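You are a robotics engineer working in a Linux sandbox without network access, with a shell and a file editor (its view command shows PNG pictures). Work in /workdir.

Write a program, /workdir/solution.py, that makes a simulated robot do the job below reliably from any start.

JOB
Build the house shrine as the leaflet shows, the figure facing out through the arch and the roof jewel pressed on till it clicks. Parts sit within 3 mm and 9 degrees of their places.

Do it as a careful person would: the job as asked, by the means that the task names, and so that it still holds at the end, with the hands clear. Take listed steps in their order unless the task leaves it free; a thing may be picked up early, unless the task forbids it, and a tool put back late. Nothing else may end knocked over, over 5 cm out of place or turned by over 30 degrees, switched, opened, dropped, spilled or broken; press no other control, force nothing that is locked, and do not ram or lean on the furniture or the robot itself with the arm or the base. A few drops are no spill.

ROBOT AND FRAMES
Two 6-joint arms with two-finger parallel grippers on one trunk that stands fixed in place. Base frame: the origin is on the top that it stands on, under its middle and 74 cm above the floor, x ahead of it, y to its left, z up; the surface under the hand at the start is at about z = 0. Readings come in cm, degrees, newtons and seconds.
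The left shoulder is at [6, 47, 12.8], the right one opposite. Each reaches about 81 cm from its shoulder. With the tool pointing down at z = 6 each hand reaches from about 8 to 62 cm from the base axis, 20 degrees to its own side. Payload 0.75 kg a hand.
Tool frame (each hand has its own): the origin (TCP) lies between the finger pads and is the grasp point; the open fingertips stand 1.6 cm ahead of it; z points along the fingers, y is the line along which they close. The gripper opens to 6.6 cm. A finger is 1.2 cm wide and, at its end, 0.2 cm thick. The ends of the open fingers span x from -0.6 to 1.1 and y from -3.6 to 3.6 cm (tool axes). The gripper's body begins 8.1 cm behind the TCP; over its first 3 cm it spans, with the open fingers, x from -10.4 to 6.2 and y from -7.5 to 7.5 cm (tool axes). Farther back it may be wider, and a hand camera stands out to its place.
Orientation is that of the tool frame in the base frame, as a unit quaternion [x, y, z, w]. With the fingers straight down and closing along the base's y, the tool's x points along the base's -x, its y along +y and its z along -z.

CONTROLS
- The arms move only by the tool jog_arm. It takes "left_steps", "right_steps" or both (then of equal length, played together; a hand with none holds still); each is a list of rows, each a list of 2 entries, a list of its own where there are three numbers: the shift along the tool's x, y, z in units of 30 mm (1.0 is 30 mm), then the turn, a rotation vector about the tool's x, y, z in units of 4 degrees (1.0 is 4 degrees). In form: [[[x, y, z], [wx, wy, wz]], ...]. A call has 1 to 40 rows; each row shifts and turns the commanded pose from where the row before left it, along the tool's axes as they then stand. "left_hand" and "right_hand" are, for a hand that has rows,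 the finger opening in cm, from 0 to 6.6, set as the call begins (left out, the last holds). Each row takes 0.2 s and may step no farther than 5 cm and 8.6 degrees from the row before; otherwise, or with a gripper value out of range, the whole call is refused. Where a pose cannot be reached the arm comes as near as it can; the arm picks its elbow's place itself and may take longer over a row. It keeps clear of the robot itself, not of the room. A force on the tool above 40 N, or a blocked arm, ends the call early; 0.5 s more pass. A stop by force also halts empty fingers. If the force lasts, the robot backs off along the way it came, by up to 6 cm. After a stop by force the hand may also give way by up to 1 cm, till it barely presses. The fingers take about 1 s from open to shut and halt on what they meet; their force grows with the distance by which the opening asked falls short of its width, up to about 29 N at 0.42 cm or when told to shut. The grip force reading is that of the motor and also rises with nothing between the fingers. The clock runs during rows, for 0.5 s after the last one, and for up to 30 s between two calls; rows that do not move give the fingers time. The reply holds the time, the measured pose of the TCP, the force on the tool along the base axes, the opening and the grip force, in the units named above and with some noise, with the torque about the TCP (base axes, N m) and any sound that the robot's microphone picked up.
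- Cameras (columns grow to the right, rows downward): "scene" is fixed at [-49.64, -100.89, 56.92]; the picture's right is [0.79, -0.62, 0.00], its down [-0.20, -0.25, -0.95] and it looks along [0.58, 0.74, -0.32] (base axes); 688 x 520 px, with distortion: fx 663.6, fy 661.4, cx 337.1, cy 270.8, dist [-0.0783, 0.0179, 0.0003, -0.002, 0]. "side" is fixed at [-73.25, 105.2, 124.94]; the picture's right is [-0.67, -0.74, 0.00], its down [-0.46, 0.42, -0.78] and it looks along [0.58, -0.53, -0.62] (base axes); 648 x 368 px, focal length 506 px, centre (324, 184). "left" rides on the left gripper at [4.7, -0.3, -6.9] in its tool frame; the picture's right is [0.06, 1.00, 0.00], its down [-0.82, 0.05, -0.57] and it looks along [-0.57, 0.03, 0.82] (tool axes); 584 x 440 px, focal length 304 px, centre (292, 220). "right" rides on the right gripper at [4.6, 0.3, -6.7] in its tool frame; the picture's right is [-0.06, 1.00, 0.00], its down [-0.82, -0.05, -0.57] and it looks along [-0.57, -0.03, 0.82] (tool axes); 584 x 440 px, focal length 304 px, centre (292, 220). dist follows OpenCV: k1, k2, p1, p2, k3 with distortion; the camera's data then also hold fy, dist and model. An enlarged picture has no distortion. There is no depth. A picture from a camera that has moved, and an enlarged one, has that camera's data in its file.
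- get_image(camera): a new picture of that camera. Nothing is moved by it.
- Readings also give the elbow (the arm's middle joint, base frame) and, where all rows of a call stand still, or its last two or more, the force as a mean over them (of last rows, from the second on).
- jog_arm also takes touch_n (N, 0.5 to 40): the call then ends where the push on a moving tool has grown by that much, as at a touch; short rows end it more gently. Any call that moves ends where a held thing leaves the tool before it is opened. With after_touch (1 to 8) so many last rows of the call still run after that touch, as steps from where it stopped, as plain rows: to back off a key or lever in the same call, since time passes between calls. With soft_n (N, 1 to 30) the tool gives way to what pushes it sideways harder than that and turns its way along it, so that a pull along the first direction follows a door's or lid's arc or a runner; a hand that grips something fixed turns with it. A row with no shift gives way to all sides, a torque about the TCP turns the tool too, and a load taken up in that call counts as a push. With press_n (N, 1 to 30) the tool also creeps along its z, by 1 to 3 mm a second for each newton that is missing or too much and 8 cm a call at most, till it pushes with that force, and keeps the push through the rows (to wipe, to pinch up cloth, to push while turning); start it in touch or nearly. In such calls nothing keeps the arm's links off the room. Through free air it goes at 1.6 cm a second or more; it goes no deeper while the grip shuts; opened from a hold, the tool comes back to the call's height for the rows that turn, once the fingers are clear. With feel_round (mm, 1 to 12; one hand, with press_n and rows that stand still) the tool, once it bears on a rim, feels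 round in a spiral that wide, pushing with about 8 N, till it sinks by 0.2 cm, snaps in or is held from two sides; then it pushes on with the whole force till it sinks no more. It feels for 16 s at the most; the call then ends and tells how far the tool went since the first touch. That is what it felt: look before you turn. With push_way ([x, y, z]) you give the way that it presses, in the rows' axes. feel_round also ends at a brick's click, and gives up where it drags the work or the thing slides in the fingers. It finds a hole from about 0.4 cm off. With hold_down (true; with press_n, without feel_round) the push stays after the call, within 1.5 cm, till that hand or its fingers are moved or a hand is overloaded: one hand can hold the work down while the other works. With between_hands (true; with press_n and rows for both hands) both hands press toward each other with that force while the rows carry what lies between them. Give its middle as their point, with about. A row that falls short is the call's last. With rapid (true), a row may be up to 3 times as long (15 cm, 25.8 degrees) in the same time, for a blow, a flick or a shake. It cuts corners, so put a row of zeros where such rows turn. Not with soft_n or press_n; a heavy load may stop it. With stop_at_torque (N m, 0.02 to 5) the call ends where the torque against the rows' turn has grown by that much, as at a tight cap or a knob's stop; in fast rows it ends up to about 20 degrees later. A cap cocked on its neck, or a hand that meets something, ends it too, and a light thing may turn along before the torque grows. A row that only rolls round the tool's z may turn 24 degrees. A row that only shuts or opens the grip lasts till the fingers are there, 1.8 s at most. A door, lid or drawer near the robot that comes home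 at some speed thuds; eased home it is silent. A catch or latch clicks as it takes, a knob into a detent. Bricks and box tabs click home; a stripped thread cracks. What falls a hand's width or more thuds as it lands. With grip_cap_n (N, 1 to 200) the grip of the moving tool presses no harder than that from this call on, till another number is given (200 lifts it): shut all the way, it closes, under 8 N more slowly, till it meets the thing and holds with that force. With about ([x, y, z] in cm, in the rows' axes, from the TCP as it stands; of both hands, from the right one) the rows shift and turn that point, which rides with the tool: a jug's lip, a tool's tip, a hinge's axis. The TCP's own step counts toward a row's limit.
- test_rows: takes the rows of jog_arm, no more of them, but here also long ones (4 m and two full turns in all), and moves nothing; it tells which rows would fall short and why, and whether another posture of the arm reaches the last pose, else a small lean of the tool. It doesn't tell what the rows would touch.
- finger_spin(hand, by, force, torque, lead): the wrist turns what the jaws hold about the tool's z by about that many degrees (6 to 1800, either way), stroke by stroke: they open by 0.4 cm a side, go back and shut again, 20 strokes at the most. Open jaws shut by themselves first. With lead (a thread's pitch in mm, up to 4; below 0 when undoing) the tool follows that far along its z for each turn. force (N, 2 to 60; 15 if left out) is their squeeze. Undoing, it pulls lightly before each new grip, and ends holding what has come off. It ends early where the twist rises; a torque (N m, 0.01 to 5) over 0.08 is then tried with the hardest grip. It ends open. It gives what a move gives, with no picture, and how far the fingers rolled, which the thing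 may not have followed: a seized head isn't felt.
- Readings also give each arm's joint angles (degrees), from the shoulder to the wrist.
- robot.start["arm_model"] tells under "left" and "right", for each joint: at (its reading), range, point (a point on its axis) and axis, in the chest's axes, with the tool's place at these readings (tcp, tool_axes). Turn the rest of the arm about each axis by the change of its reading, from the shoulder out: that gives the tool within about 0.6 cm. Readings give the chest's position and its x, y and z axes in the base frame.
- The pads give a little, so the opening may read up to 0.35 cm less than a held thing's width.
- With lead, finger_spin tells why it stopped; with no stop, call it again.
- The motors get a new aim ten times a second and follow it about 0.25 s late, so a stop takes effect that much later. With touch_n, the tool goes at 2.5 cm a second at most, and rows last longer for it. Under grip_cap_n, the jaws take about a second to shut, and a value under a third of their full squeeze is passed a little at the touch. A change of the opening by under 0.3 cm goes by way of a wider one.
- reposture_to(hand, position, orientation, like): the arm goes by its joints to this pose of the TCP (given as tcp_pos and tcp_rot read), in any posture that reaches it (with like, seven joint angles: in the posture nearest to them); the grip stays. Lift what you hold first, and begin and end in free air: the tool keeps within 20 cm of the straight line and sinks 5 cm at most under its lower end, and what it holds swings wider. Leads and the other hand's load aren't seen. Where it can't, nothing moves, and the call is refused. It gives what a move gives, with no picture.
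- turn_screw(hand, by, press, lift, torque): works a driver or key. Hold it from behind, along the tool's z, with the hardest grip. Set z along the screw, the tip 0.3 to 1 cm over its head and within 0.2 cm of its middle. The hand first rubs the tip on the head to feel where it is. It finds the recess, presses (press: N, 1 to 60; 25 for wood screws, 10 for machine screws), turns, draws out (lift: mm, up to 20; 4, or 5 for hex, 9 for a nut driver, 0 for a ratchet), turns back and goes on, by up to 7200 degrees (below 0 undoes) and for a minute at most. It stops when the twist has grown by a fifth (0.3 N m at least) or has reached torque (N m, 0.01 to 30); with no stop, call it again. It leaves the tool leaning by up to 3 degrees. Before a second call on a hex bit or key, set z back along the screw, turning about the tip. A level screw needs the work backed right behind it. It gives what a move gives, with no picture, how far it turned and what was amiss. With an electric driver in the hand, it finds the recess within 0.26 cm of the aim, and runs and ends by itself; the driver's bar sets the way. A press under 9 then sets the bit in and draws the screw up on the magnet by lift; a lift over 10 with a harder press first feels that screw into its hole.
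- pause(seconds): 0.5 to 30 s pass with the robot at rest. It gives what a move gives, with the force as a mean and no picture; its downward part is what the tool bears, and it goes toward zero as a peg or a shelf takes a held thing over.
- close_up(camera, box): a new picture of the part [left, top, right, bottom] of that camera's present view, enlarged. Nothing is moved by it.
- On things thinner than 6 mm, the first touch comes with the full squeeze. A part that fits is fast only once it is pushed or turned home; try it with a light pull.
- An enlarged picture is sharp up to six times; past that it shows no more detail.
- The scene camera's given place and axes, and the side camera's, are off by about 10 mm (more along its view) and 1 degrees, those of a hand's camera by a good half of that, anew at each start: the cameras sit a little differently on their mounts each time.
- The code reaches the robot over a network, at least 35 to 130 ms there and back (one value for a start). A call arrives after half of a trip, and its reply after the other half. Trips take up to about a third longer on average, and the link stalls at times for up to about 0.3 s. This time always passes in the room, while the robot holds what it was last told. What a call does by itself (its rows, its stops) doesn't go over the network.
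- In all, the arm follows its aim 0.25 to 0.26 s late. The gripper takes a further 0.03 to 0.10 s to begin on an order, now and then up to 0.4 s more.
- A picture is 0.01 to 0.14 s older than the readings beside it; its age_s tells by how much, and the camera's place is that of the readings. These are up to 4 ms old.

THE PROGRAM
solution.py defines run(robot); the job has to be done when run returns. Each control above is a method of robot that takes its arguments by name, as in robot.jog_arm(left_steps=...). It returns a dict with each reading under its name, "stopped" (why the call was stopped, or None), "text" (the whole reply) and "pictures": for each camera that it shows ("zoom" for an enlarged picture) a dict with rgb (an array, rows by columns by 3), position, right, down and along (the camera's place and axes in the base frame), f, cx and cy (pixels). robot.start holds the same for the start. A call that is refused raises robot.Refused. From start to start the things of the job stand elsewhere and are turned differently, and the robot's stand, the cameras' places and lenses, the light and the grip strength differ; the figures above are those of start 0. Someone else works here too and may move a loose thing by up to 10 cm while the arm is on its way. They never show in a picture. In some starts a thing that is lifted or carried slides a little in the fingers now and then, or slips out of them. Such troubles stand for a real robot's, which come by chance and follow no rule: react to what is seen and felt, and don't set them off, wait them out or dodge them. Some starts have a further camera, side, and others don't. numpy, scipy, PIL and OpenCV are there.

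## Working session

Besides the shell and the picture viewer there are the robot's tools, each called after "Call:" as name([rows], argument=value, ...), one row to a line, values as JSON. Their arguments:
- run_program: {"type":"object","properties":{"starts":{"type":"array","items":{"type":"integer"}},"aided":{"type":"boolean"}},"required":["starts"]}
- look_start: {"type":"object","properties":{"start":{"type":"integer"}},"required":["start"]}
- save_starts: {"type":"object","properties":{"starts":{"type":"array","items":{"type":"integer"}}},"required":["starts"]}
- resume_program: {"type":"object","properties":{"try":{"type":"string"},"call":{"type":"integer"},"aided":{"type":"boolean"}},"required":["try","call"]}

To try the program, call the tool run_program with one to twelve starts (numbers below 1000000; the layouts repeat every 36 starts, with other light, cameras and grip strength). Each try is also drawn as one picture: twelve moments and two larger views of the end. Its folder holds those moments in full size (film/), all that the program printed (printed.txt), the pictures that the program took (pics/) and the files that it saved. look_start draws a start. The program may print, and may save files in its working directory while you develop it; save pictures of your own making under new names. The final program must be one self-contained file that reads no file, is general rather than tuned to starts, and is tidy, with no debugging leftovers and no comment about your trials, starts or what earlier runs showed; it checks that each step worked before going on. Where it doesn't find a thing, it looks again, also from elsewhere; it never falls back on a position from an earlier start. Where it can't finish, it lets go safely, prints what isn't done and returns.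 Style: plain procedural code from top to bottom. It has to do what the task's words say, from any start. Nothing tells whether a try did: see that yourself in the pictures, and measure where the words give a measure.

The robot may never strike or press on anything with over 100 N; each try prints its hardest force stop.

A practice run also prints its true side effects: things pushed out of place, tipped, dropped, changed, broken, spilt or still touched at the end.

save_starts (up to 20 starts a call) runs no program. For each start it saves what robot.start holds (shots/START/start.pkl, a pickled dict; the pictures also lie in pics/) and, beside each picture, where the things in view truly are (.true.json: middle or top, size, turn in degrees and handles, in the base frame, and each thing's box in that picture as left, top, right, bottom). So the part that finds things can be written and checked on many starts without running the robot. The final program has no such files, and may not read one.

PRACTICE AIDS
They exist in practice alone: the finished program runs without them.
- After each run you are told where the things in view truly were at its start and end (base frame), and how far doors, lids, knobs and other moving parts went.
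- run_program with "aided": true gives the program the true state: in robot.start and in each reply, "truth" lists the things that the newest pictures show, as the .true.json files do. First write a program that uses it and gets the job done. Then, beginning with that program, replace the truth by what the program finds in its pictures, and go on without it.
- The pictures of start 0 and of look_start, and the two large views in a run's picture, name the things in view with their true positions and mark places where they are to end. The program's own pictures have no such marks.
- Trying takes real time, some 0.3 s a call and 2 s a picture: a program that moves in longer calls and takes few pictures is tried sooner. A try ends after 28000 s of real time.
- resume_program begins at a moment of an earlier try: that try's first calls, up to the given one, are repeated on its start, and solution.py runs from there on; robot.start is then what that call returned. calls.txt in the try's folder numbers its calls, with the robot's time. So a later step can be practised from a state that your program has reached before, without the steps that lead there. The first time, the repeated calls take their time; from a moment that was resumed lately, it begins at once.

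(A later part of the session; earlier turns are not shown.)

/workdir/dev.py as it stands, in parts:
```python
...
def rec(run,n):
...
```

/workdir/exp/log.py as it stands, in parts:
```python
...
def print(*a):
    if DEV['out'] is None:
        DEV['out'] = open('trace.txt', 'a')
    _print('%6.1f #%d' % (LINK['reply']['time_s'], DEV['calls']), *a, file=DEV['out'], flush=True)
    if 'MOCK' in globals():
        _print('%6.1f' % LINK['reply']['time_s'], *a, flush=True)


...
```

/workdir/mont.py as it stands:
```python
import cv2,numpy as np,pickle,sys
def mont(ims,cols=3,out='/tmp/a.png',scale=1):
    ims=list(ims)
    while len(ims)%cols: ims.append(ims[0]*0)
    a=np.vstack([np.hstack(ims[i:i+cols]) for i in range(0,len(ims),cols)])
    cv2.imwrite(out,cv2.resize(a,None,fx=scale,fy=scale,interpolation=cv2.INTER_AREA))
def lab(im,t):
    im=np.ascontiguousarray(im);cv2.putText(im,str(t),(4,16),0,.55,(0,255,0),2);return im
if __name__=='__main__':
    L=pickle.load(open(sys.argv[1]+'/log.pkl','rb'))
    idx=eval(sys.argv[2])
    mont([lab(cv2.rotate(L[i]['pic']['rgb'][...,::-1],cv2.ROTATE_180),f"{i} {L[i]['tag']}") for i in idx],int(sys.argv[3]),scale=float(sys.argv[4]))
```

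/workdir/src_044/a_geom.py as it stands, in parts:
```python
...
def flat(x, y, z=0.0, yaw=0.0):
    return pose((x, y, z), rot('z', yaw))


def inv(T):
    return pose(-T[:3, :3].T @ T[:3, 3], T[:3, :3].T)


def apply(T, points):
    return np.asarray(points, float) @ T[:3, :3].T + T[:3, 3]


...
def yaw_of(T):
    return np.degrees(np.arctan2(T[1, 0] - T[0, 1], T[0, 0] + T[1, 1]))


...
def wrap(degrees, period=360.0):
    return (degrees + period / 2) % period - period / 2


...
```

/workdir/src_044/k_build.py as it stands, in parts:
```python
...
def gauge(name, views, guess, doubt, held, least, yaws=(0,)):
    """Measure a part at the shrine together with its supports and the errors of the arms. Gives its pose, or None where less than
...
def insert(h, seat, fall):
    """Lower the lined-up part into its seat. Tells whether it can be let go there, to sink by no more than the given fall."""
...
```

```bash
cd /workdir; sed -n 170,215p src/f_plan.py; sed -n 48,60p src/d_models.py; sed -n 185,235p src/g_find.py; cat dev.py | sed -n 1,200p | grep -n "^def " ; ls runs | tail -40
```

```text
        go(h, home(h), 0)


def hidden_share(eye, points, space, more_balls):
    """How many of the points a box or a ball hides from the eye."""
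    frames, sizes = space['frames'], space['sizes']
    half = sizes[:, None, :3] - sizes[:, None, 3:] * (0.15, 0.15, 0)
    start = points @ frames[:, :3, :3].transpose(0, 2, 1) + frames[:, None, :3, 3]
    way = (eye - points) @ frames[:, :3, :3].transpose(0, 2, 1) + 1e-9
    near, far = (-np.sign(way) * half - start) / way, (np.sign(way) * half - start) / way
    hidden = ((near.max(2) < far.min(2)) & (near.max(2) > 0.01) & (near.max(2) < 1)).any(0)
    balls, way = np.r_[space['balls'], more_balls], eye - points
    arms = balls[:, None, :3] - points
    t = np.clip(np.sum(arms * way, axis=2) / np.sum(way * way, axis=1), 0, 1)
    return np.mean(hidden | (np.linalg.norm(arms - t[..., None] * way, axis=2) < balls[:, 3:]).any(0))


def vantages(h, points, far=(24, 38), rise=(25, 65), skip=(), unlike=(), spare=None):
    """Joint angles from which the hand's camera sees the points, the best first; unlike holds eyes to differ from."""
    arm, space, sight = ARM[h], obstacles(h), obstacles(h, skip)
    hand, centre, found = hand_balls(arm['gap'], arm['held']), np.mean(points, axis=0), []
    if spare is not None:
        space['balls'] = np.r_[space['balls'], spare]
    for _ in range(2500):
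        back = turn_z(DICE.uniform(-np.pi, np.pi)) @ turn_y(-np.radians(DICE.uniform(*rise)))
        R = back @ turn_y(-np.pi / 2) @ turn_z(DICE.uniform(-np.pi, np.pi)) @ turn_z(np.pi / 2) @ turn_y(DICE.uniform(0, 0.4)) @ turn_z(-np.pi / 2)
        eye = centre + back[:, 0] * DICE.uniform(*far)
        T = pose(eye, R) @ inv(arm['mount'])
        q = inverse(h, T)
        if slack(h, q) < 2 or abs(q[3]) > 100 or q[0] > 110 or clearance(h, q, hand, space).min() < 2.5:
            continue
        uv = project(camera(h, q), points)
        outside = np.mean(np.any((uv < 10) | (uv > arm['lens']['size'] - 10), axis=1))
        hidden = hidden_share(eye, points, sight, np.c_[apply(T, hand[:28, :3]), hand[:28, 3] * 1.3])
        if hidden + outside > 0.7:
            continue
        alike = max([0] + [(unit(eye - centre) @ unit(e - centre)) ** 2 for e in unlike])
        found.append((5 * (hidden + outside) + 3 * alike + np.abs(q - arm['q']).max() / 100, len(found), q))
        if len(found) == 120:
            break
    return [q for _, _, q in sorted(found)]


def face(h, points, **wishes):
    """Move a hand to where its camera sees the points, if it can."""
    return any(go(h, q, 3, [2.0]) for q in vantages(h, points, **wishes)[:5])
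    halo=[solid([(i * a * share, j * b, z) for a, z in LEAF for share, b in ((1, 0.15), (0.55, 0.21)) for i, j in CORNERS], 'gold', False),
          box(1.28, 0.32, 1, 1.27, 'gold'), stack([(0.88, 0.13, 0), (0.98, 0.23, 0.1), (0.98, 0.23, 1)], 'gold')],
    lotus=[turned([(1.8, 0), (1.8, 0.3)], 'gold'), turned([(1.8, 0.3), (2.2, 0.84), (2.11, 1.7)], 'gold', creases=True), peg(0.39, 0.27, 1.7, 2.38, 2.6)],
    figure=[turned(profile, 'robe', squash=0.8) for profile in (
        [(1.6, 0), (1.4, 2)], [(1.4, 2), (1.55, 3.9), (1.43, 5.03), (0.82, 5.66)], [(0.85, 5.6), (0.89, 6.37), (0.68, 7.02), (0.2, 7.43)])]
    + [box(0.14, 0.1, 0.55, 3.3, 'gold', 0, -1.25, False), turned([(0.15, 5.7), (0.44, 6.0), (0.44, 6.57), (0.15, 6.92)], 'tan', 0, -0.53, 0.75)]
    + [limb(a, (1.35 * s, -0.82, 3.36), 0.37, 'robe') for s in (-1, 1) for a in ((1.2 * s, -0.32, 4.7), (0, -1.46, 3.88))],
    post=[box(0.2875, 0.2875, 1, 13, 'red', 0.6125 * i, 0.6125 * j) for i, j in CORNERS]
    + [box(0.5, 0.5, 1, 13, 'red'), peg(0.35, 0.15, 13, 13.55, 14), peg(0.48, 0.36, 1, 0.25, 0)],
    plain=[stack(PANEL, 'brown')], lattice=[stack(PANEL, 'tan')],
    arch=[solid([(s * x, y, z) for a, b, z in PANEL for x in (a, 2.75) for y in (-b, b)], 'gold') for s in (-1, 1)]
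    + [stack([(2.75, b, z) for _, b, z in levels], 'gold') for levels in (PANEL[:2] + [(0, 0.25, 0.85)], [(0, 0.25, 10.3)] + PANEL[2:])],
    bowl=[turned([(1.19, 0), (1.29, 0.1), (1.29, 0.8)], 'brown'), turned([(1.46, 2.796), (1.46, 2.804)], 'black'),
def either_end(name, T):
    """A part's pose and, if it lies on its side, that pose end for end."""
    return [T] + [T @ pose(2 * middle_of(name), rot('x', 180))] * int(lean_of(T) > 45)


def doubt_of(name, T):
    """How far a thing may be from a pose at which it was seen from afar."""
    if standing(name, T):
        return spread((0.6, 0.6, 0.1), (0.3, 0.3, 3))
    return spread((0.4, 0.4, 0.8), 3.0, T[:3, :3], T[:3, :3] @ middle_of(name))


def examine(name, T):
    """Look from near at what may be the thing. Gives the pictures, and its pose if it is."""
    kind, views, points, family = kind_of(name), [], bounds(name, T, 1.0), [name] + list(STORED.get(name, {}))
    size, upright, others = norm(np.ptp(points, axis=0)), standing(name, T), known(family)
    for _ in range(2):
        fresh = []
        for rise in ((50, 75), (30, 55), (30, 70))[:3 if kind == 'figure' else 2]:
            eyes = [v['T'][:3, 3] for v in views + fresh]
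            view = watch(points, far=(18 + 0.5 * size, 30 + 0.6 * size), rise=rise, skip=family, unlike=eyes)
            fresh += [view] if view else []
        if not fresh:
            break
        views += fresh
        found = [recognise(fresh, whole(name), P, doubt_of(name, P), SPINS.get(kind, [0]), others) for P in either_end(name, T)]
        found = max(found, key=lambda b: merit(b, others))
        if found['share'] > 0.55 and (found['share'] + found['suits'] > 0.88 or name == 'leaflet'):
            return views, found['T']
        if found['share'] < 0.3:
            break
        T = level(found['T']) if upright and name != 'leaflet' else found['T']
    return views, None


def seek(names, views, near=None):
    """Find things on the table, round a place if one is given; their likeliest places are examined from near."""
    interest = np.ones(GROUND.shape[:2]) if near is None else np.exp(-(np.linalg.norm(GROUND - near, axis=2) / 20) ** 4)
    refused = []
    for attempt in range(9):
        missing = [name for name in names if name not in THINGS]
        if not missing:
            break
        ROOM['floor'] = min(max(bounds(name, np.eye(4))[:, 2].max() for name in missing + [n for n in SMALL if n not in SEEN]), 25)
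        cover(views, 2 + min(attempt, 4), interest if attempt < 3 else np.ones_like(interest))
        cells, _ = volume(views, known())
        for name in missing * min(1 + attempt, 3):
            allowed = free_ground() & (interest > 0.3 * (attempt < 3))
            for kind, place, when in refused:
                if kind == kind_of(name) and attempt - when < 6:
                    allowed &= np.linalg.norm(GROUND - place, axis=2) > 2.5 + 0.3 * when
2:def load(names):
7:def white(im):
10:def mkview(p,hand=(),w=None):
13:def draw(view,model,T,others=(),im=None,col=(0,255,0),k=1,spacing=4):
19:def fit_dims(build,P,free,views,poses,reaches=(8,5,3,2.5,2),prior=None,others=None,sig=.5):
45:def pnp(view,obj,pix):
49:def search2d(view,model,T,radius=40,others=()):
57:def fit_dims2(build,P,free,groups,poses,prior,reaches=(8,5,3,2.5,2),sig=.5,guess=None,others=None):
85:def readT(r,h): return pose(r[h+'_tcp_pos'],Rotation.from_quat(r[h+'_tcp_rot']).as_matrix())
88:def fit_mount(ls,h):
97:def restore(path):
107:def closeup(s,i,run='015'):
118:def rect(v,T,w,z0,z1,k=80,axis=None,off=0,step=.5):
130:def row(ims,out='/tmp/a.png',width=1900):
139:def shrink(v,P,scale=30):
142:def rec(run,n):
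152:def regauge(run,n,k=1,marks=True):
164:def state_of(run,tag):
169:def survey_views(run,n):
040_start6025
040_start6032
040_start6040
040_start6041
040_start6043
040_start6044
040_start6046
040_start6047
041_start7022
041_start7025
041_start7027
041_start7029
041_start7030
041_start7034
041_start7040
041_start7049
042_start8028
042_start8029
042_start8030
042_start8031
042_start8032
042_start8033
042_start8034
042_start8035
043_start9038
043_start9047
043_start9055
043_start9059
043_start9062
043_start9063
043_start9066
043_start9069
044_start10008
044_start10012
044_start10015
044_start10021
044_start10025
044_start10029
044_start10037
044_start10042
```

```bash
cd /workdir; ls runs/043_start9038 | head -40; ls runs/043_start9038/rec | grep -i figure; grep -h "figure" runs/043_start*/trace.txt | cut -c1-200 | head -70; sed -n 139,163p dev.py
```

```text
calls.txt
film
film.png
pics
printed.txt
rec
solution.py
state_arch.pkl
state_bowl.pkl
state_candlestick1.pkl
state_candlestick2.pkl
state_ceiling.pkl
state_figure.pkl
state_halo.pkl
state_jewel.pkl
state_lattice1.pkl
state_lattice2.pkl
state_lid.pkl
state_lotus.pkl
state_plain.pkl
state_post1.pkl
state_post2.pkl
state_post3.pkl
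state_post4.pkl
state_roof.pkl
state_site.pkl
state_survey.pkl
trace.txt
006_examine_figure.pkl
013_sight_figure.pkl
014_sight_figure.pkl
027_sight_figure.pkl
028_gauge_figure.pkl
029_gauge_figure.pkl
030_gauge_figure.pkl
031_gauge_figure.pkl
 168.3 #99 figure peak 0.62 [14.5 -2.5]
 187.5 #108   examined figure [14.85 -2.38  0.01] -67.8 3 share 0.74 suits 0.33
 257.4 #144 site [35.87  2.66] -85 -> [22.  1.] -73 ['figure']
 283.6 #151   sight 13 figure right True share 0.71 suits 0.57 [ 0.03 -0.12  0.03 -0.01  0.15  0.42]
 292.2 #156   grasped figure right gap 2.89 26.0 tilt 1
 315.8 #171   sight 14 figure right True share 0.73 suits 0.55 [-0.06 -0.27 -0.    0.02  0.07  0.11]
 492.4 #275 ===== figure
 506.6 #282   sight 27 figure right True share 0.82 suits 0.34 [-0.08  0.19 -0.03 -0.05  0.14 -0.56]
 515.1 #287   grasped figure right gap 2.94 26.2 tilt 0
 524.7 #294   gauge 28 figure ++ OK 0.72 [0.69 0.76] moved [ 0.04 -0.12  0.1  -0.23 -0.41  0.75] off [-0.05 -1.06  3.99 -0.15 -0.17  0.81] sd [0.25 0.27 0.31]
 540.5 #303   gauge 29 figure +++ OK 0.74 [0.69 0.74 0.81] moved [ 0.    0.01  0.01  0.24 -0.11 -2.04] off [ 0.1   0.01  1.75 -0.37 -0.68 -1.88] sd [0.17 0.18 0.22]
 550.2 #309   gauge 30 figure ++ OK 0.79 [0.78 0.81] moved [ 0.01  0.02 -0.02 -0.05 -0.06 -0.01] off [-0.03  0.03 -0.01 -0.35  0.02  0.11] sd [0.18 0.22 0.27]
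 556.1 #314   gauge 31 figure ++ OK 0.73 [0.7  0.77] moved [-0.03  0.02 -0.03 -0.05 -0.05  0.44] off [-0.02  0.03 -0.04 -0.05 -0.05  0.44] sd [0.19 0.25 0.37]
 556.1 #314 CHECKPOINT figure cpu 68
 148.0 #96 figure peak 0.59 [ 31.5 -21.5]
 164.6 #105   examined figure [ 31.71 -21.68  -0.03] 35.1 3 share 0.57 suits 0.31
 496.9 #298 ===== figure
 509.3 #305   sight 29 figure right True share 0.68 suits 0.48 [ 0.06  0.17 -0.01 -0.11  0.05 -1.23]
 518.5 #311   grasped figure right gap 2.88 20.7 tilt 0
 536.8 #319   gauge 30 figure ++ OK 0.73 [0.75 0.71] moved [  0.07  -0.01   0.17  -0.51   0.   -13.25] off [  0.07  -0.96   4.22  -0.06  -0.13 -13.38] sd [0.3  0.26 0.34]
 549.5 #328   gauge 31 figure +++ OK 0.76 [0.71 0.81 0.76] moved [ 0.02  0.04 -0.05  0.04 -0.65 -1.83] off [ 0.15 -0.01  1.69 -0.42 -1.19 -2.03] sd [0.14 0.18 0.2 ]
 561.8 #336   gauge 32 figure ++ OK 0.79 [0.84 0.73] moved [ 0.08 -0.14  0.02 -1.59 -0.7   0.  ] off [ 0.01  0.01 -0.01 -0.84 -0.21 -0.07] sd [0.17 0.22 0.24]
 567.2 #341   gauge 33 figure ++ OK 0.75 [0.74 0.75] moved [ 0.    0.   -0.04 -0.29 -0.07  0.2 ] off [ 0.    0.   -0.05 -0.29 -0.07  0.2 ] sd [0.17 0.23 0.36]
 567.2 #341 CHECKPOINT figure cpu 68
 157.3 #99 figure peak 0.62 [19.  -5.5]
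 174.5 #108   examined figure [18.92 -5.44 -0.02] -159.9 3 share 0.78 suits 0.42
 238.9 #144 site [34.05  8.76] -77 -> [20.  1.] -65 ['figure']
 258.8 #151   sight 13 figure right True share 0.67 suits 0.58 [ 0.04 -0.02 -0.03  0.04 -0.02  0.16]
 266.9 #156   grasped figure right gap 2.34 32.2 tilt 0
 292.3 #170   sight 14 figure right True share 0.64 suits 0.38 [-0.06 -0.09 -0.05 -0.02  0.1  -0.34]
 456.8 #277 ===== figure
 469.9 #284   sight 28 figure right True share 0.68 suits 0.49 [ 0.1   0.07 -0.04  0.   -0.04  0.13]
 479.0 #290   grasped figure right gap 2.91 32.4 tilt 12
 491.7 #297   gauge 29 figure ++ OK 0.66 [0.67 0.65] moved [ 0.01 -0.26  0.08 -0.07  0.19 -0.46] off [ 0.08 -1.24  4.07  0.41 -0.22 -0.33] sd [0.26 0.33 0.31]
 506.8 #306   gauge 30 figure +++ OK 0.68 [0.71 0.69 0.67] moved [ 0.01  0.01  0.    0.08 -0.12 -1.41] off [ 0.1  -0.04  1.7  -0.64 -0.84 -1.29] sd [0.19 0.17 0.22]
 517.6 #313   gauge 31 figure ++ OK 0.70 [0.69 0.7 ] moved [-0.   -0.03  0.01 -0.34 -0.03  0.05] off [ 0.01  0.05 -0.03 -0.03  0.17  0.07] sd [0.32 0.16 0.26]
 523.0 #318   gauge 32 figure ++ OK 0.64 [0.69 0.6 ] moved [ 0.02  0.04 -0.04  0.13 -0.12 -0.06] off [ 0.03  0.05 -0.04  0.13 -0.12 -0.06] sd [0.34 0.17 0.35]
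 523.0 #318 CHECKPOINT figure cpu 66
 163.6 #99 figure peak 0.64 [49.   1.5]
 179.0 #108   examined figure [49.25  1.37 -0.12] 104.6 3 share 0.78 suits 0.46
 415.7 #245 ===== figure
 429.3 #252   sight 25 figure right True share 0.74 suits 0.60 [ 0.06 -0.22 -0.06  0.07 -0.04  1.33]
 437.2 #257   grasped figure right gap 2.93 32.8 tilt 36
 448.5 #264   gauge 26 figure ++ OK 0.72 [0.66 0.82] moved [ 0.01  0.14  0.04  0.35 -0.28  0.31] off [ 0.11 -1.01  3.64 -0.61 -0.23  0.52] sd [0.39 0.22 0.21]
 463.2 #274   gauge 27 figure +++ OK 0.70 [0.66 0.65 0.92] moved [ 0.01 -0.03  0.   -0.53  0.13 -0.72] off [-0.06 -0.08  2.02 -0.32  2.25 -0.84] sd [0.25 0.19 0.14]
 477.2 #283   gauge 28 figure ++ OK 0.59 [0.59 0.  ] moved [-0.01  0.16  0.01  2.51  0.22  0.05] off [ 0.15 -0.12  0.02  1.51 -3.15  0.87] sd [0.28 0.34 0.32]
 482.6 #288   gauge 29 figure ++ OK 0.78 [0.7  0.92] moved [-0.01  0.02 -0.01  0.08  0.47 -0.92] off [-0.03 -0.03 -0.02  0.08  0.47 -0.92] sd [0.24 0.36 0.19]
 482.6 #288 CHECKPOINT figure cpu 66
 160.5 #102 figure peak 0.58 [ 38.5 -46. ]
 178.2 #111   examined figure [ 38.48 -46.02   0.09] 168.1 3 share 0.83 suits 0.27
 484.2 #281 ===== figure
 497.1 #288   sight 27 figure right True share 0.87 suits 0.31 [-0.06  0.12  0.02 -0.09 -0.01 -0.46]
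 505.7 #293   grasped figure right gap 2.94 24.2 tilt 0
 520.9 #300   gauge 28 figure ++ OK 0.77 [0.76 0.79] moved [-0.01  0.05  0.18  0.13  0.2   0.62] off [-0.35 -1.19  3.83 -0.2   0.78  0.37] sd [0.24 0.26 0.29]
 538.2 #309   gauge 29 figure +++ OK 0.77 [0.76 0.73 0.84] moved [ 0.01  0.02  0.03  0.06 -0.02 -0.18] off [-0.08  0.11  1.61  1.    0.52 -0.33] sd [0.18 0.17 0.19]
 549.6 #316   gauge 30 figure ++ OK 0.78 [0.69 0.88] moved [-0.02 -0.   -0.02  0.26  0.01  0.04] off [ 0.02 -0.03 -0.01 -0.08 -0.38 -0.14] sd [0.21 0.22 0.26]
 555.5 #321   gauge 31 figure ++ OK 0.74 [0.67 0.81] moved [-0.04 -0.   -0.04 -0.09  0.1   0.04] off [-0.04 -0.01 -0.05 -0.09  0.1   0.04] sd [0.21 0.23 0.38]
 555.5 #321 CHECKPOINT figure cpu 71
 143.6 #90 figure peak 0.63 [15.5 -1.5]
 164.2 #99   examined figure [15.97 -1.69 -0.09] -66.5 3 share 0.74 suits 0.42
 232.7 #135 site [38.78 -1.04] -85 -> [22. -1.] -85 ['figure']
 262.1 #143   sight 13 figure left True share 0.72 suits 0.40 [ 0.02 -0.07  0.01  0.1   0.    0.16]
 270.6 #148   grasped figure left gap 2.37 32.9 tilt 0
 295.3 #162   sight 14 figure left True share 0.69 suits 0.59 [ 0.1   0.1  -0.02  0.01 -0.02 -0.55]
 473.3 #267 ===== figure
 485.0 #274   sight 27 figure left True share 0.89 suits 0.62 [-0.07 -0.15  0.01  0.08 -0.03  0.44]
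 493.5 #279   grasped figure left gap 2.94 32.9 tilt 0
 510.6 #286   gauge 28 figure ++ OK 0.79 [0.78 0.8 ] moved [ 0.    0.09  0.09  0.28 -0.55  1.73] off [-0.01 -0.91  3.71  0.21 -0.31  1.68] sd [0.2  0.23 0.26]
 526.6 #295   gauge 29 figure +++ OK 0.76 [0.8  0.69 0.76] moved [ 0.01  0.    0.01 -0.14 -0.15  0.33] off [-0.1  -0.07  1.73 -0.65  0.75  0.29] sd [0.18 0.17 0.17]
 538.2 #302   gauge 30 figure ++ OK 0.79 [0.71 0.91] moved [ 0.01 -0.01  0.01 -0.38 -0.01 -0.05] off [-0.01  0.01 -0.01 -0.22 -0.65 -0.14] sd [0.2  0.25 0.18]
def shrink(v,P,scale=30):
    k=min(1,scale*norm(P[:3,3]-v['T'][:3,3])/v['f'])
    return dict(v,img=cv2.resize(v['img'],None,fx=k,fy=k,interpolation=cv2.INTER_AREA),f=v['f']*k,c=v['c']*k,layers={})
def rec(run,n):
    "load a recorded gauge/sight: restores the state, returns the record with usable views"
    R=pickle.load(open(glob.glob(f'/workdir/runs/{run}/rec/{n:03d}_*')[0],'rb'));S=pickle.loads(R['state'])
    for h in SIDE: ARM[h].update(S['ARM'][h]); SHOULDER[h][:]=S['SHOULDER'][h]
    for k in ('THINGS','STORED','ROOM','LOST'): globals()[k].clear(); globals()[k].update(S.get(k,{}))
    for v in R['views']:
        v['img']=cv2.imdecode(v['img'],1);v['layers']={}
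        if 'hands' in v: v['hand']=[(fingers(g),T) for g,T in zip((v['gap'],ARM[other(v['arm'])]['gap']),v['hands'])]
        else: v['hand']=[(fingers(v['gap']),forward(v['arm'],v['read']+ARM[v['arm']]['offset']))]
    return R
def regauge(run,n,k=1,marks=True):
    "replay a record; gives the record, the pose and pictures with the fitted outlines"
    R=rec(run,n);ims=[];name=R['name'];M=SHAPES[kind_of(name)]
    if R['kind']!='gauge':
        o=owner_of(name);T=R['T'] if R['T'] is not None else R['guess']
        return R,T,[draw(v,whole(o),T,k=k) for v in R['views']]
    T=gauge(name,R['views'],R['guess'],R['doubt'],R['held'],R['least'],R['yaws'])
    for v in R['views']:
        sh=(whole('base',[name]),THINGS['base']);P=R['guess'] if T is None else T;P=v['drift']@P if R['held'] else P
        if not marks: ims.append(cv2.resize(v['img'][...,::-1],None,fx=k,fy=k,interpolation=cv2.INTER_CUBIC));continue
        im=draw(v,*sh,[(M,P)],col=(255,255,0),k=k);ims.append(draw(v,M,P,[sh],im=im,k=k))
    return R,T,ims
```

```bash
cd /workdir
cat > /tmp/fy.py <<'EOF'
import sys,glob,os
sys.path.insert(0,'/workdir')
exec(open('/workdir/dev.py').read())
np.set_printoptions(precision=1,suppress=True,linewidth=200)
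part=int(sys.argv[1])
runs=sorted(glob.glob('/workdir/runs/04[013]_start*'))[part::2]
for d in runs:
    run=os.path.basename(d)
    fs=sorted(glob.glob(d+'/rec/*_gauge_figure.pkl'))
    for f in fs[:2]:
        n=int(os.path.basename(f)[:3])
        out=[]
        for dy in (-9,0,9):
            R=rec(run,n)
            if R['T'] is None: break
            az=[wrap(np.degrees(np.arctan2(*(lambda e:(e[0],-e[1]))(apply(inv(R['T']),v['T'][:3,3])))),360) for v in R['views']]
            T=gauge('figure',R['views'],R['guess']@flat(0,0,0,dy),R['doubt'],R['held'],R['least'],R['yaws'])
            out.append(np.nan if T is None else wrap(yaw_of(T)-yaw_of(R['T']),360))
        if out: print(run,n,'az',np.round(az).astype(int),'res',np.array(out),flush=True)
EOF
(OMP_NUM_THREADS=1 timeout 280 python /tmp/fy.py 0 > /tmp/fy0.txt 2>&1 &  OMP_NUM_THREADS=1 timeout 280 python /tmp/fy.py 1 > /tmp/fy1.txt 2>&1; wait); cat /tmp/fy0.txt /tmp/fy1.txt
```

```text
040_start6025 28 az [-116   30] res [0.  0.  0.1]
040_start6025 29 az [-109  -41   32] res [-1.  -0.9 -1. ]
040_start6040 30 az [ 130 -177] res [-1.4 -1.9 -0.8]
040_start6040 31 az [ 130 -125 -174] res [-0.   1.4  0.2]
040_start6043 30 az [-27 179] res [0.  0.5 0. ]
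040_start6043 31 az [ -28 -102  179] res [0.1 0.1 1.2]
040_start6046 26 az [-120  169] res [-0.5 -1.9 -0.5]
040_start6046 27 az [-112  -43  173] res [0.5 0.1 0.8]
041_start7022 28 az [-35   2] res [-0.2 -0.1 -0.1]
041_start7022 29 az [ -35 -106    1] res [0.1 0.2 0.2]
041_start7030 32 az [ 15 167] res [-0.1 -0.2 -0.1]
041_start7030 33 az [ 12 108 168] res [0.2 0.3 0.2]
041_start7040 29 az [-120    0] res [0.  3.5 0. ]
041_start7040 30 az [-118  116    3] res [-0.3 -0.2  0. ]
043_start9038 28 az [-55 171] res [-1.5  0.1 -1.5]
043_start9038 29 az [ -50 -102  172] res [-0.3 -0.4  0.5]
043_start9055 29 az [-101   -2] res [-0.  -0.1  0. ]
043_start9055 30 az [-96 -30  -1] res [1.8 2.  2. ]
043_start9062 28 az [  8 176] res [-0.1 -0.1 -0.1]
043_start9062 29 az [  7 106 178] res [-0.5 -0.  -0.1]
043_start9066 31 az [-42 174] res [ 0.9 -0.6  2. ]
043_start9066 32 az [ -39 -106  170] res [-0.   0.1  0.2]
040_start6032 26 az [-140   -3] res [-2.9 -2.9 -3.1]
040_start6032 27 az [-133  116    0] res [ 0.2 -0.1  1.2]
040_start6044 27 az [-8 -5] res [ 0.2  0.1 -0. ]
040_start6044 28 az [ -5 -72  -4] res [0.  0.2 0. ]
040_start6047 28 az [-49 -18] res [-0.1  0.1  0.2]
040_start6047 29 az [ -48 -108  -17] res [0.3 1.  0.7]
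041_start7025 28 az [ 9 -1] res [ 0.2  0.2 -0.2]
041_start7025 29 az [ 9 99  0] res [ 0.5 -0.1  2. ]
041_start7029 31 az [ -44 -179] res [ 0.1 -0.1  0. ]
041_start7029 32 az [ -45 -127 -179] res [-0.5 -0.4 -0.6]
041_start7034 31 az [-48 180] res [-0.5 -0.3 -0.5]
041_start7034 32 az [ -47 -100  180] res [-1.9 -2.  -2.2]
041_start7049 27 az [  14 -178] res [ 0.  -0.1  0.1]
041_start7049 28 az [  14  -80 -176] res [-0.   0.1  0. ]
043_start9047 30 az [ -43 -173] res [0.2 0.6 1.6]
043_start9047 31 az [ -51 -114 -173] res [-0.   0.4  0.3]
043_start9059 26 az [ -2 177] res [ 0.4  0.2 -0.1]
043_start9059 27 az [ -3  87 178] res [0.  0.2 0.2]
043_start9063 28 az [  20 -180] res [-0.1 -0.2 -0.1]
043_start9063 29 az [ 20 102 180] res [0.1 0.1 0. ]
043_start9069 26 az [ -52 -176] res [0.4 0.1 2. ]
043_start9069 27 az [ -51 -116 -176] res [-0.7 -1.1 -0.4]
```

```bash
cd /workdir; ls -t /tmp/*.py | head -5; cat $(ls -t /tmp/*.py | sed -n 2p); ls runs/044_start10042/pics | wc -l; grep -n "hand=2\.\|hand\": 2\.\|grip_cap" runs/044_start10042/calls.txt | head -5; sed -n 1,5p runs/044_start10042/calls.txt | cut -c1-200
```

```text
/tmp/fy.py
/tmp/g_old.py
/tmp/sol025.py
/tmp/oldcast.py
/tmp/t1.py


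# ---------------------------------------------------------------- finding things

CELL = 0.5
GRID_X, GRID_Y, GRID_Z = np.arange(-12, 80, CELL), np.arange(-68, 76, CELL), np.arange(CELL / 2, 15, CELL)
GROUND = np.stack(np.meshgrid(GRID_X, GRID_Y, [0.5], indexing='ij'), -1)[:, :, 0]
LEANING = pose(R=rot('y', 29))
# The turns at which each kind is sought.
TURNS = dict(base=range(0, 360, 10), leaflet=range(-12, 13, 3), rack=range(0, 360, 6), holder=range(0, 180, 6),
             roof=range(0, 90, 10), ceiling=range(0, 90, 10))
# The turns that look much alike from afar, and are told apart from near.
SPINS = dict(base=(0, 180), rack=(0, 180), holder=(0, 180), figure=range(0, 360, 20), lotus=range(0, 90, 12), roof=range(0, 90, 10),
             post=range(0, 90, 12))
SEEN = set()
LARGE = ['leaflet', 'rack', 'holder', 'roof', 'ceiling']
FLAT = list(SLOTS['rack'])
SMALL = ['figure', 'candlestick 1', 'candlestick 2', 'bowl', 'lotus', 'lid', 'jewel']


def known(but=()):
    return [(SHAPES[kind_of(name)], T) for name, T in THINGS.items() if name not in but]


def usable(view, scene=()):
    """Where the picture shows neither the fingers nor the other arm nor the scene's things."""
    mask = np.ones(view['img'].shape[:2], np.float32)
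    for model, T in view['hand'] + list(scene):
        for piece in model:
            points = apply(T, piece['points'])
            if np.max((points - view['T'][:3, 3]) @ view['T'][:3, 2]) > 3:
                hull = cv2.convexHull(np.clip(project(view, points), -2e4, 2e4).astype(np.int32))
                cv2.fillConvexPoly(mask, hull, 0)
                cv2.polylines(mask, [hull], True, 0, 7)
    balls = np.concatenate(arm_balls(other(view['arm']), view['partner'], hand_balls(WIDE)) + (FIXED_BALLS,))
    depth = (balls[:, :3] - view['T'][:3, 3]) @ view['T'][:3, 2]
    for ball, far in zip(balls, depth):
        if far > ball[3] + 3:
            cv2.circle(mask, [int(v) for v in project(view, ball[:3])], int(ball[3] * view['f'] / far) + 2, 0, -1)
    return mask


def volume(views, scene=(), heights=GRID_Z):
    """For each cell over the table the mean of the tints that the views show there, and how well the table is seen."""
    total = np.zeros((len(heights), len(GRID_X), len(GRID_Y), 4), np.float32)
    seen = np.zeros(total.shape[:3], np.float32)
    for view in views:
        mask, R = usable(view, scene), view['T'][:3, :3]
        image = tints(view, 1.0) * mask[..., None]
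        lens = np.array([[view['f'], 0, view['c'][0] - 0.5], [0, view['f'], view['c'][1] - 0.5], [0, 0, 1]]) @ R.T
        depth = np.float32((GROUND - view['T'][:3, 3]) @ R[:, 2])
        for k, z in enumerate(heights):
            warp = lens @ np.c_[(0, CELL, 0), (CELL, 0, 0), (GRID_X[0], GRID_Y[0], z) - view['T'][:3, 3]]
            far = depth + np.float32((z - 0.5) * R[2, 2])
            weight = (far > 5) * (45 / np.maximum(far, 45)) ** 3
            how = dict(dsize=depth.shape[::-1], flags=cv2.INTER_LINEAR | cv2.WARP_INVERSE_MAP)
            total[k] += cv2.warpPerspective(image, warp, **how) * weight[..., None]
            seen[k] += cv2.warpPerspective(mask, warp, **how) * weight
    return np.moveaxis(total / (seen[..., None] + 0.3), 3, 0).copy(), seen[0]


def whole(name, but=()):
    """The model of a thing together with all that stands in it."""
    return SHAPES[kind_of(name)] + joined((SHAPES[kind_of(part)], T) for part, T in STORED.get(name, {}).items() if part not in but)


def probes(name):
    """Points on a thing's surface and points beside it, each with a tint and a weight."""
    if name == 'leaflet':
        inner = apply(LEANING, list(product([0], range(-20, 21, 4), (0.5, 1.5))) + list(product([0], (-20.3, 20.3), range(1, 12))))
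        outer = np.r_[list(product((-1, -2), range(-20, 21, 4), [0])), apply(LEANING, list(product([0], (-22.3, 22.3), range(1, 12))))]
        return np.r_[inner, outer], np.full(88, 3), np.repeat((1, -1), 44) / 44
    model, found = whole(name), []
    corners = np.concatenate([piece['points'] for piece in model])
    centre, size = (corners.min(0) + corners.max(0)) / 2, norm(np.ptp(corners, axis=0))
    pixels = np.random.default_rng(0).uniform(-0.5, 0.5, (500, 2)) * size
    for azimuth in range(20, 360, 45):
        back = rot('z', azimuth) @ rot('y', -40)
        view = dict(T=pose(centre + back[:, 0] * 200, back @ rot('y', -90)), f=200.0, c=np.zeros(2))
        depth, owner, stuff, normal = cast(view, pixels, [(model, np.eye(4))])
        points = view['T'][:3, 3] + rays(view, pixels) * depth[:, None]
        found.append(np.c_[points, normal, KINDS[stuff]][owner == 0])
    found = np.concatenate(found)
    points, tint, weights, across = [], [], [], (1, 0, 1) if name in FLAT else (1, 1, 0)
    for t in range(3):
        alike = found[(found[:, 6] == t) & (found[:, 2] < GRID_Z[-1])]
        sides = alike[np.linalg.norm(alike[:, 3:6] * across, axis=1) > 0.436]
        for part, depth, sign in ((alike, -0.2, 1), (sides, 1.1, -0.8)):
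            part = part[::1 + len(part) // 70]
            points.append(part[:, :3] + depth * (part[:, 3:6] if sign > 0 else unit(part[:, 3:6] * across)))
            tint += [t] * len(part)
            weights += [sign * np.sqrt(len(alike) / len(found)) / max(len(part), 1)] * len(part)
    return np.concatenate(points), tint, weights


def peaks(cells, name, allowed=True):
    """The likeliest upright place of a thing in a volume, with its score."""
    points, tint, weights = probes(name)
    pad = 48
    cells = np.pad(cells, ((0, 0), (0, 0), (pad, pad), (pad, pad)))
    best, best_yaw = np.full(GROUND.shape[:2], -1, np.float32), np.zeros(GROUND.shape[:2])
    for yaw in TURNS.get(name, [0]):
        at = np.round(points @ rot('z', yaw).T / CELL + (pad, pad, -0.5)).astype(int)
        score = np.zeros_like(best)
        for (i, j, k), t, weight in zip(np.clip(at, 0, (2 * pad, 2 * pad, len(GRID_Z) - 1)), tint, weights):
            score += np.float32(weight) * cells[t, k, i:i + len(GRID_X), j:j + len(GRID_Y)]
        best_yaw[score > best] = yaw
        best = np.maximum(best, score)
    i, j = np.unravel_index(np.where(allowed, best, -1).argmax(), best.shape)
    return float(best[i, j]), flat(GRID_X[i], GRID_Y[j], 0, best_yaw[i, j])


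def free_ground(but=()):
    """The cells of the table within reach that nothing known stands on."""
    cells, space = GROUND.reshape(-1, 3), obstacles('left', but, partner=False)
    near = np.min([np.linalg.norm(cells - SHOULDER[h], axis=1) for h in SIDE], axis=0)
    free = (box_distance(cells, space) > 1) & (near < 70) & (near > 16) & (np.hypot(cells[:, 0], cells[:, 1]) > 8)
    if 'leaflet' in THINGS:
        local = apply(inv(THINGS['leaflet']), cells)
        free &= ((local[:, 0] < 0) | (np.abs(local[:, 1]) > 21)) & (cells[:, 0] < ROOM['wall'])
    return (free & (cells[:, 0] > 2) & (np.abs(cells[:, 1]) < 56)).reshape(GROUND.shape[:2])


def put(name, T):
    """Note where a thing is, with all that stands in it."""
    THINGS[name] = T
    for part, inside in STORED.get(name, {}).items():
        THINGS[part] = T @ inside


def forget(name):
    for part in [name] + list(STORED.get(name, {})):
        THINGS.pop(part, None)


def bounds(name, T, margin=0.0):
    """The corners of a box round a thing and all that stands in it."""
    points = np.concatenate([block_corners(kind_of(name))] + [
        apply(inside, block_corners(kind_of(part))) for part, inside in STORED.get(name, {}).items()])
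    low, high = points.min(0) - (margin, margin, 0), np.minimum(points.max(0), 25 if name != 'leaflet' else (25, 25, 12)) + margin
    return apply(T, list(product(*zip(low, high))))


def around(x, y, z, size):
    return np.array([(x + i * size, y + j * size, z) for i, j in CORNERS])


def watch(points, zoom=True, **wishes):
    """A picture of the points by whichever free hand gets a view of them, or None."""
    hands = sorted((h for h in SIDE if not ARM[h]['held']), key=lambda h: norm(np.mean(points, axis=0) - SHOULDER[h]))
    for h, make_way in product(hands, (False, True)):
        if make_way:
            park(other(h))
        if face(h, points, **wishes):
            return look(h, points if zoom else None)
    return None


def cover(views, times, interest):
    """Add views till the table has been seen so many times wherever it is of interest."""
    interest = interest * free_ground()
    for _ in range(8):
        need = interest * np.clip(1 - volume(views, known(), [1.0])[1] / times, 0, 1)
        need = need * cv2.GaussianBlur(need, (0, 0), 5 / CELL)
        if need.max() < 0.2:
            break
        target = GROUND[np.unravel_index(need.argmax(), need.shape)]
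        near = np.linalg.norm(GROUND - target, axis=2) < 12
        points = GROUND[near & (need > 0.2 * need.max())]
        eyes = [v['T'][:3, 3] for v in views[-3:]]
        view = watch(points[::1 + len(points) // 30], False, far=(30, 44), rise=(45, 85), unlike=eyes)
        views += [view] if view else []
        interest = np.where(near, interest * 0.8, interest)


def standing(name, T):
    """Whether a thing at a pose stands on the table the way it is meant to."""
    return name in STORED or name == 'leaflet' or lean_of(T) < 10 and T[2, 3] < 0.6 and not slots_of(name)


def middle_of(name):
    return np.array([0, 0, block_corners(kind_of(name))[:, 2].max() / 2])


def either_end(name, T):
    """A part's pose and, if it lies on its side, that pose end for end."""
    return [T] + [T @ pose(2 * middle_of(name), rot('x', 180))] * int(lean_of(T) > 45)


def doubt_of(name, T):
    """How far a thing may be from a pose at which it was seen from afar."""
    if standing(name, T):
        return spread((0.6, 0.6, 0.1), (0.3, 0.3, 3))
    return spread((0.4, 0.4, 0.8), 3.0, T[:3, :3], T[:3, :3] @ middle_of(name))


def examine(name, T):
    """Look from near at what may be the thing. Gives the pictures, and its pose if it is."""
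    kind, views, points, family = kind_of(name), [], bounds(name, T, 1.0), [name] + list(STORED.get(name, {}))
    size, upright, others = norm(np.ptp(points, axis=0)), standing(name, T), known(family)
    for _ in range(2):
        fresh = []
        for rise in ((50, 75), (30, 55), (30, 70))[:3 if kind == 'figure' else 2]:
            eyes = [v['T'][:3, 3] for v in views + fresh]
            view = watch(points, far=(18 + 0.5 * size, 30 + 0.6 * size), rise=rise, skip=family, unlike=eyes)
            fresh += [view] if view else []
        if not fresh:
            break
        views += fresh
        found = [recognise(fresh, whole(name), P, doubt_of(name, P), SPINS.get(kind, [0]), others) for P in either_end(name, T)]
        found = max(found, key=lambda b: merit(b, others))
        if found['share'] > 0.55 and (found['share'] + found['suits'] > 0.88 or name == 'leaflet'):
            return views, found['T']
        if found['share'] < 0.3:
            break
        T = level(found['T']) if upright and name != 'leaflet' else found['T']
    return views, None


def seek(names, views, near=None):
    """Find things on the table, round a place if one is given; their likeliest places are examined from near."""
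    interest = np.ones(GROUND.shape[:2]) if near is None else np.exp(-(np.linalg.norm(GROUND - near, axis=2) / 20) ** 4)
    refused = []
    for attempt in range(9):
        missing = [name for name in names if name not in THINGS]
        if not missing:
            break
        ROOM['floor'] = min(max(bounds(name, np.eye(4))[:, 2].max() for name in missing + [n for n in SMALL if n not in SEEN]), 25)
        cover(views, 2 + min(attempt, 4), interest if attempt < 3 else np.ones_like(interest))
        cells, _ = volume(views, known())
        for name in missing * min(1 + attempt, 3):
            allowed = free_ground() & (interest > 0.3 * (attempt < 3))
            for kind, place, when in refused:
                if kind == kind_of(name) and attempt - when < 6:
                    allowed &= np.linalg.norm(GROUND - place, axis=2) > 2.5 + 0.3 * when
            score, T = peaks(cells, name, allowed)
            if score > 0.12 and name not in THINGS:
                closer, found = examine(name, T @ LEANING if name == 'leaflet' else T)
                views += closer
                if found is None:
                    refused.append((kind_of(name), T[:3, 3], attempt))
                else:
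                    put(name, found)
                    SEEN.add(name)
                    if name == 'leaflet':
                        ROOM['wall'] = found[0, 3] + 17
    ROOM['floor'] = 2.0


def require(names):
    missing = [name for name in names if name not in THINGS]
    if missing:
        raise Trouble('not found: ' + ', '.join(missing))


def tumbled(views, name, place, reach):
    """The poses round a place, however turned, at which a part best suits the views by its main tint."""
    points, kinds, weights = map(np.array, probes(name))
    tint, middle, corner = np.bincount(kinds, np.abs(weights)).argmax(), middle_of(name), (GRID_X[0], GRID_Y[0], GRID_Z[0])
    points, weights = points[kinds == tint] - middle, weights[kinds == tint]
    alike = [([piece for piece in model if KINDS[STUFFS.index(piece['stuff'])] == tint], T) for model, T in known()]
    cells = np.moveaxis(volume(views, alike)[0][tint], 0, -1)
    odds = np.float64(cells * (np.linalg.norm(GROUND - place, axis=2) < reach)[..., None]).ravel() ** 4 + 1e-30
    centres = corner + CELL * np.transpose(np.unravel_index(DICE.choice(len(odds), 6000, p=odds / odds.sum()), cells.shape))
    angles = np.c_[DICE.uniform(0, 360, 6000), DICE.choice((0, 0, 30, 60, 80, 90, 90), 6000), DICE.uniform(0, 360, 6000)]
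    turns = Rotation.from_euler('ZYZ', angles, degrees=True).as_matrix()
    for n in range(7):
        at = points @ turns.transpose(0, 2, 1) + centres[:, None]
        i, j, k = np.moveaxis(np.clip(np.round((at - corner) / CELL).astype(int), 0, np.array(cells.shape) - 1), -1, 0)
        lowest = at[:, weights > 0, 2].min(1)
        score = cells[i, j, k] @ weights + 0.2 * np.minimum(lowest, 0) - 0.02 * np.maximum(lowest - 2.5, 0)
        best = np.argsort(-score)[:100] if n == 0 else score.reshape(100, -1).argmax(1) + 40 * np.arange(100)
        found = [pose(centres[m], turns[m]) for m in best[np.argsort(-score[best])]]
        steps = DICE.normal(size=(4000, 6)) * (1, 1, 1, 0.25, 0.25, 0.25) * 0.7 ** n * (np.arange(4000) % 40 > 0)[:, None]
        centres = np.repeat(centres[best], 40, axis=0) + steps[:, :3]
        turns = Rotation.from_rotvec(steps[:, 3:]).as_matrix() @ np.repeat(turns[best], 40, axis=0)
    distinct = []
    for T in found:
        if len(distinct) < 5 and all(norm((T - P)[:3, 3]) > 1.5 or abs(T[:3, 2] @ P[:3, 2]) < 0.9 for P in distinct):
            distinct.append(T)
    return [P for T in distinct for P in either_end(name, T @ pose(-middle))]


def slots_of(name):
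    """The stands that have a slot for a part, each with that slot."""
    return [(owner, slots[name]) for owner, slots in SLOTS.items() if name in slots]


def settle(name, T):
    """Note where a loose part is. One that is back in its slot belongs to the rack or the holder again."""
    THINGS[name] = T
    for owner, slot in slots_of(name):
        if norm((THINGS[owner] @ slot - T)[:3, 3]) < 0.55 and lean_of(T) < 5:
            STORED[owner][name] = slot
            put(owner, THINGS[owner])


def find_fallen(name, place):
    """Search round a place for a part that may lie on its side, or stand on something."""
    model, middle, views, place = SHAPES[kind_of(name)], middle_of(name), [], place * (1, 1, 0)
    ROOM['floor'] = 2 * middle[2] + 2.5
    for reach in (7, 14, 9, 30, 18):
        size = min(reach, 12)
        for rise in ((55, 80), (35, 60), (35, 60)):
            view = watch(np.r_[around(*place, size), around(*place[:2], 2 * middle[2], size / 2)], far=(16 + size, 28 + size), rise=rise,
                         skip=list(THINGS), unlike=[v['T'][:3, 3] for v in views[-3:]])
            views += [view] if view else []
        cover(views, 2, 1.0 * (np.linalg.norm(GROUND - place, axis=2) < reach))
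        found = []
        for T in [THINGS[owner] @ slot for owner, slot in slots_of(name)] + tumbled(views, name, place, reach):
            shown = [v for v in views if len(outline(v, model, T, known() + v['hand'])['t']) > 10][-4:]
            if shown:
                b = locate(shown, model, T, spread((0.5, 0.5, 0.9), 6.0, T[:3, :3], T[:3, :3] @ middle), known())
                if box_distance(apply(b['T'], [middle]), obstacles('left', partner=False))[0] > 0.3:
                    found.append((merit(b, known()) + b['suits'], len(found), b['T']))
        for _, _, T in sorted(found)[:-3:-1]:
            closer, T = examine(name, level(T) if standing(name, T) else T)
            views += closer
            if T is not None:
                ROOM['floor'] = 2.0
                return settle(name, T)
    ROOM['floor'] = 2.0


def find_near(name, place, fallen):
    """Search round a place for a thing: standing on the table, and if it is a part, wherever it may have fallen."""
    for anyhow in (fallen, not fallen):
        if name not in THINGS and anyhow and name not in STORED:
            find_fallen(name, place)
        if name not in THINGS and not anyhow and not slots_of(name):
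            seek([name], [], place)
    require([name])
604
1 0.1 s test_rows
2 2.8 s jog_arm
3 3.0 s test_rows
4 5.8 s jog_arm
5 5.9 s get_image
```

```bash
cd /workdir; ls -t /tmp/*.png | head -5; ls runs/044_start10042/pics | grep -v json | sed -n 60,130p | tr '\n' ' '; cat runs/044_start10042/pics/$(ls runs/044_start10042/pics | grep json | sed -n 100p)
```

```text
/tmp/a.png
/tmp/b.png
/tmp/a35.png
/tmp/a13.png
/tmp/a1.png
110_zoom.png 1110_left.png 1117_left.png 1128_zoom.png 1129_left.png 1135_zoom.png 1138_zoom.png 1139_left.png 1147_zoom.png 1148_left.png 114_zoom.png 1153_zoom.png 1154_left.png 1161_zoom.png 1172_zoom.png 1173_left.png 1179_zoom.png 117_left.png 1182_zoom.png 1183_left.png 1190_zoom.png 1191_zoom.png 121_right.png 124_zoom.png 128_zoom.png 131_zoom.png 135_zoom.png 138_zoom.png 142_zoom.png 145_zoom.png 149_zoom.png 152_zoom.png 155_zoom.png 159_zoom.png 162_zoom.png 165_zoom.png 169_zoom.png 172_zoom.png 181_left.png 194_zoom.png 197_zoom.png 205_right.png 218_zoom.png 219_zoom.png 224_zoom.png 227_zoom.png 228_zoom.png 235_zoom.png 236_zoom.png 241_zoom.png 242_zoom.png 249_right.png 262_zoom.png 263_right.png 268_zoom.png 271_zoom.png 272_right.png 279_zoom.png 280_right.png 284_zoom.png 285_zoom.png 292_zoom.png 307_zoom.png 308_zoom.png 313_zoom.png 316_zoom.png 317_right.png 326_zoom.png 327_right.png 331_zoom.png 332_zoom.png {"position": [46.69, -23.0, 23.32], "right": [0.756, 0.6149, -0.2244], "down": [0.2897, -0.6217, -0.7276], "along": [-0.5869, 0.4851, -0.6482], "f": 751.2, "cx": 309.3, "cy": 232.4, "age_s": 0.025}
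```

```bash
cd /workdir; python - <<'EOF'
import cv2,glob,numpy as np
ims=[]
for n in (249,262,263,268,271,272,279,280,284,285,292,307,308,313,316,317,326,327,331,332):
    f=glob.glob(f'runs/044_start10042/pics/{n}_*.png')[0]
    im=cv2.imread(f); im=cv2.resize(im,(380,286)); cv2.putText(im,f.split('/')[-1],(5,20),0,0.6,(0,255,0),2); ims.append(im)
cv2.imwrite('/tmp/a.png',np.vstack([np.hstack(ims[i:i+5]) for i in range(0,20,5)]))
EOF
```

```text
(no output)
```

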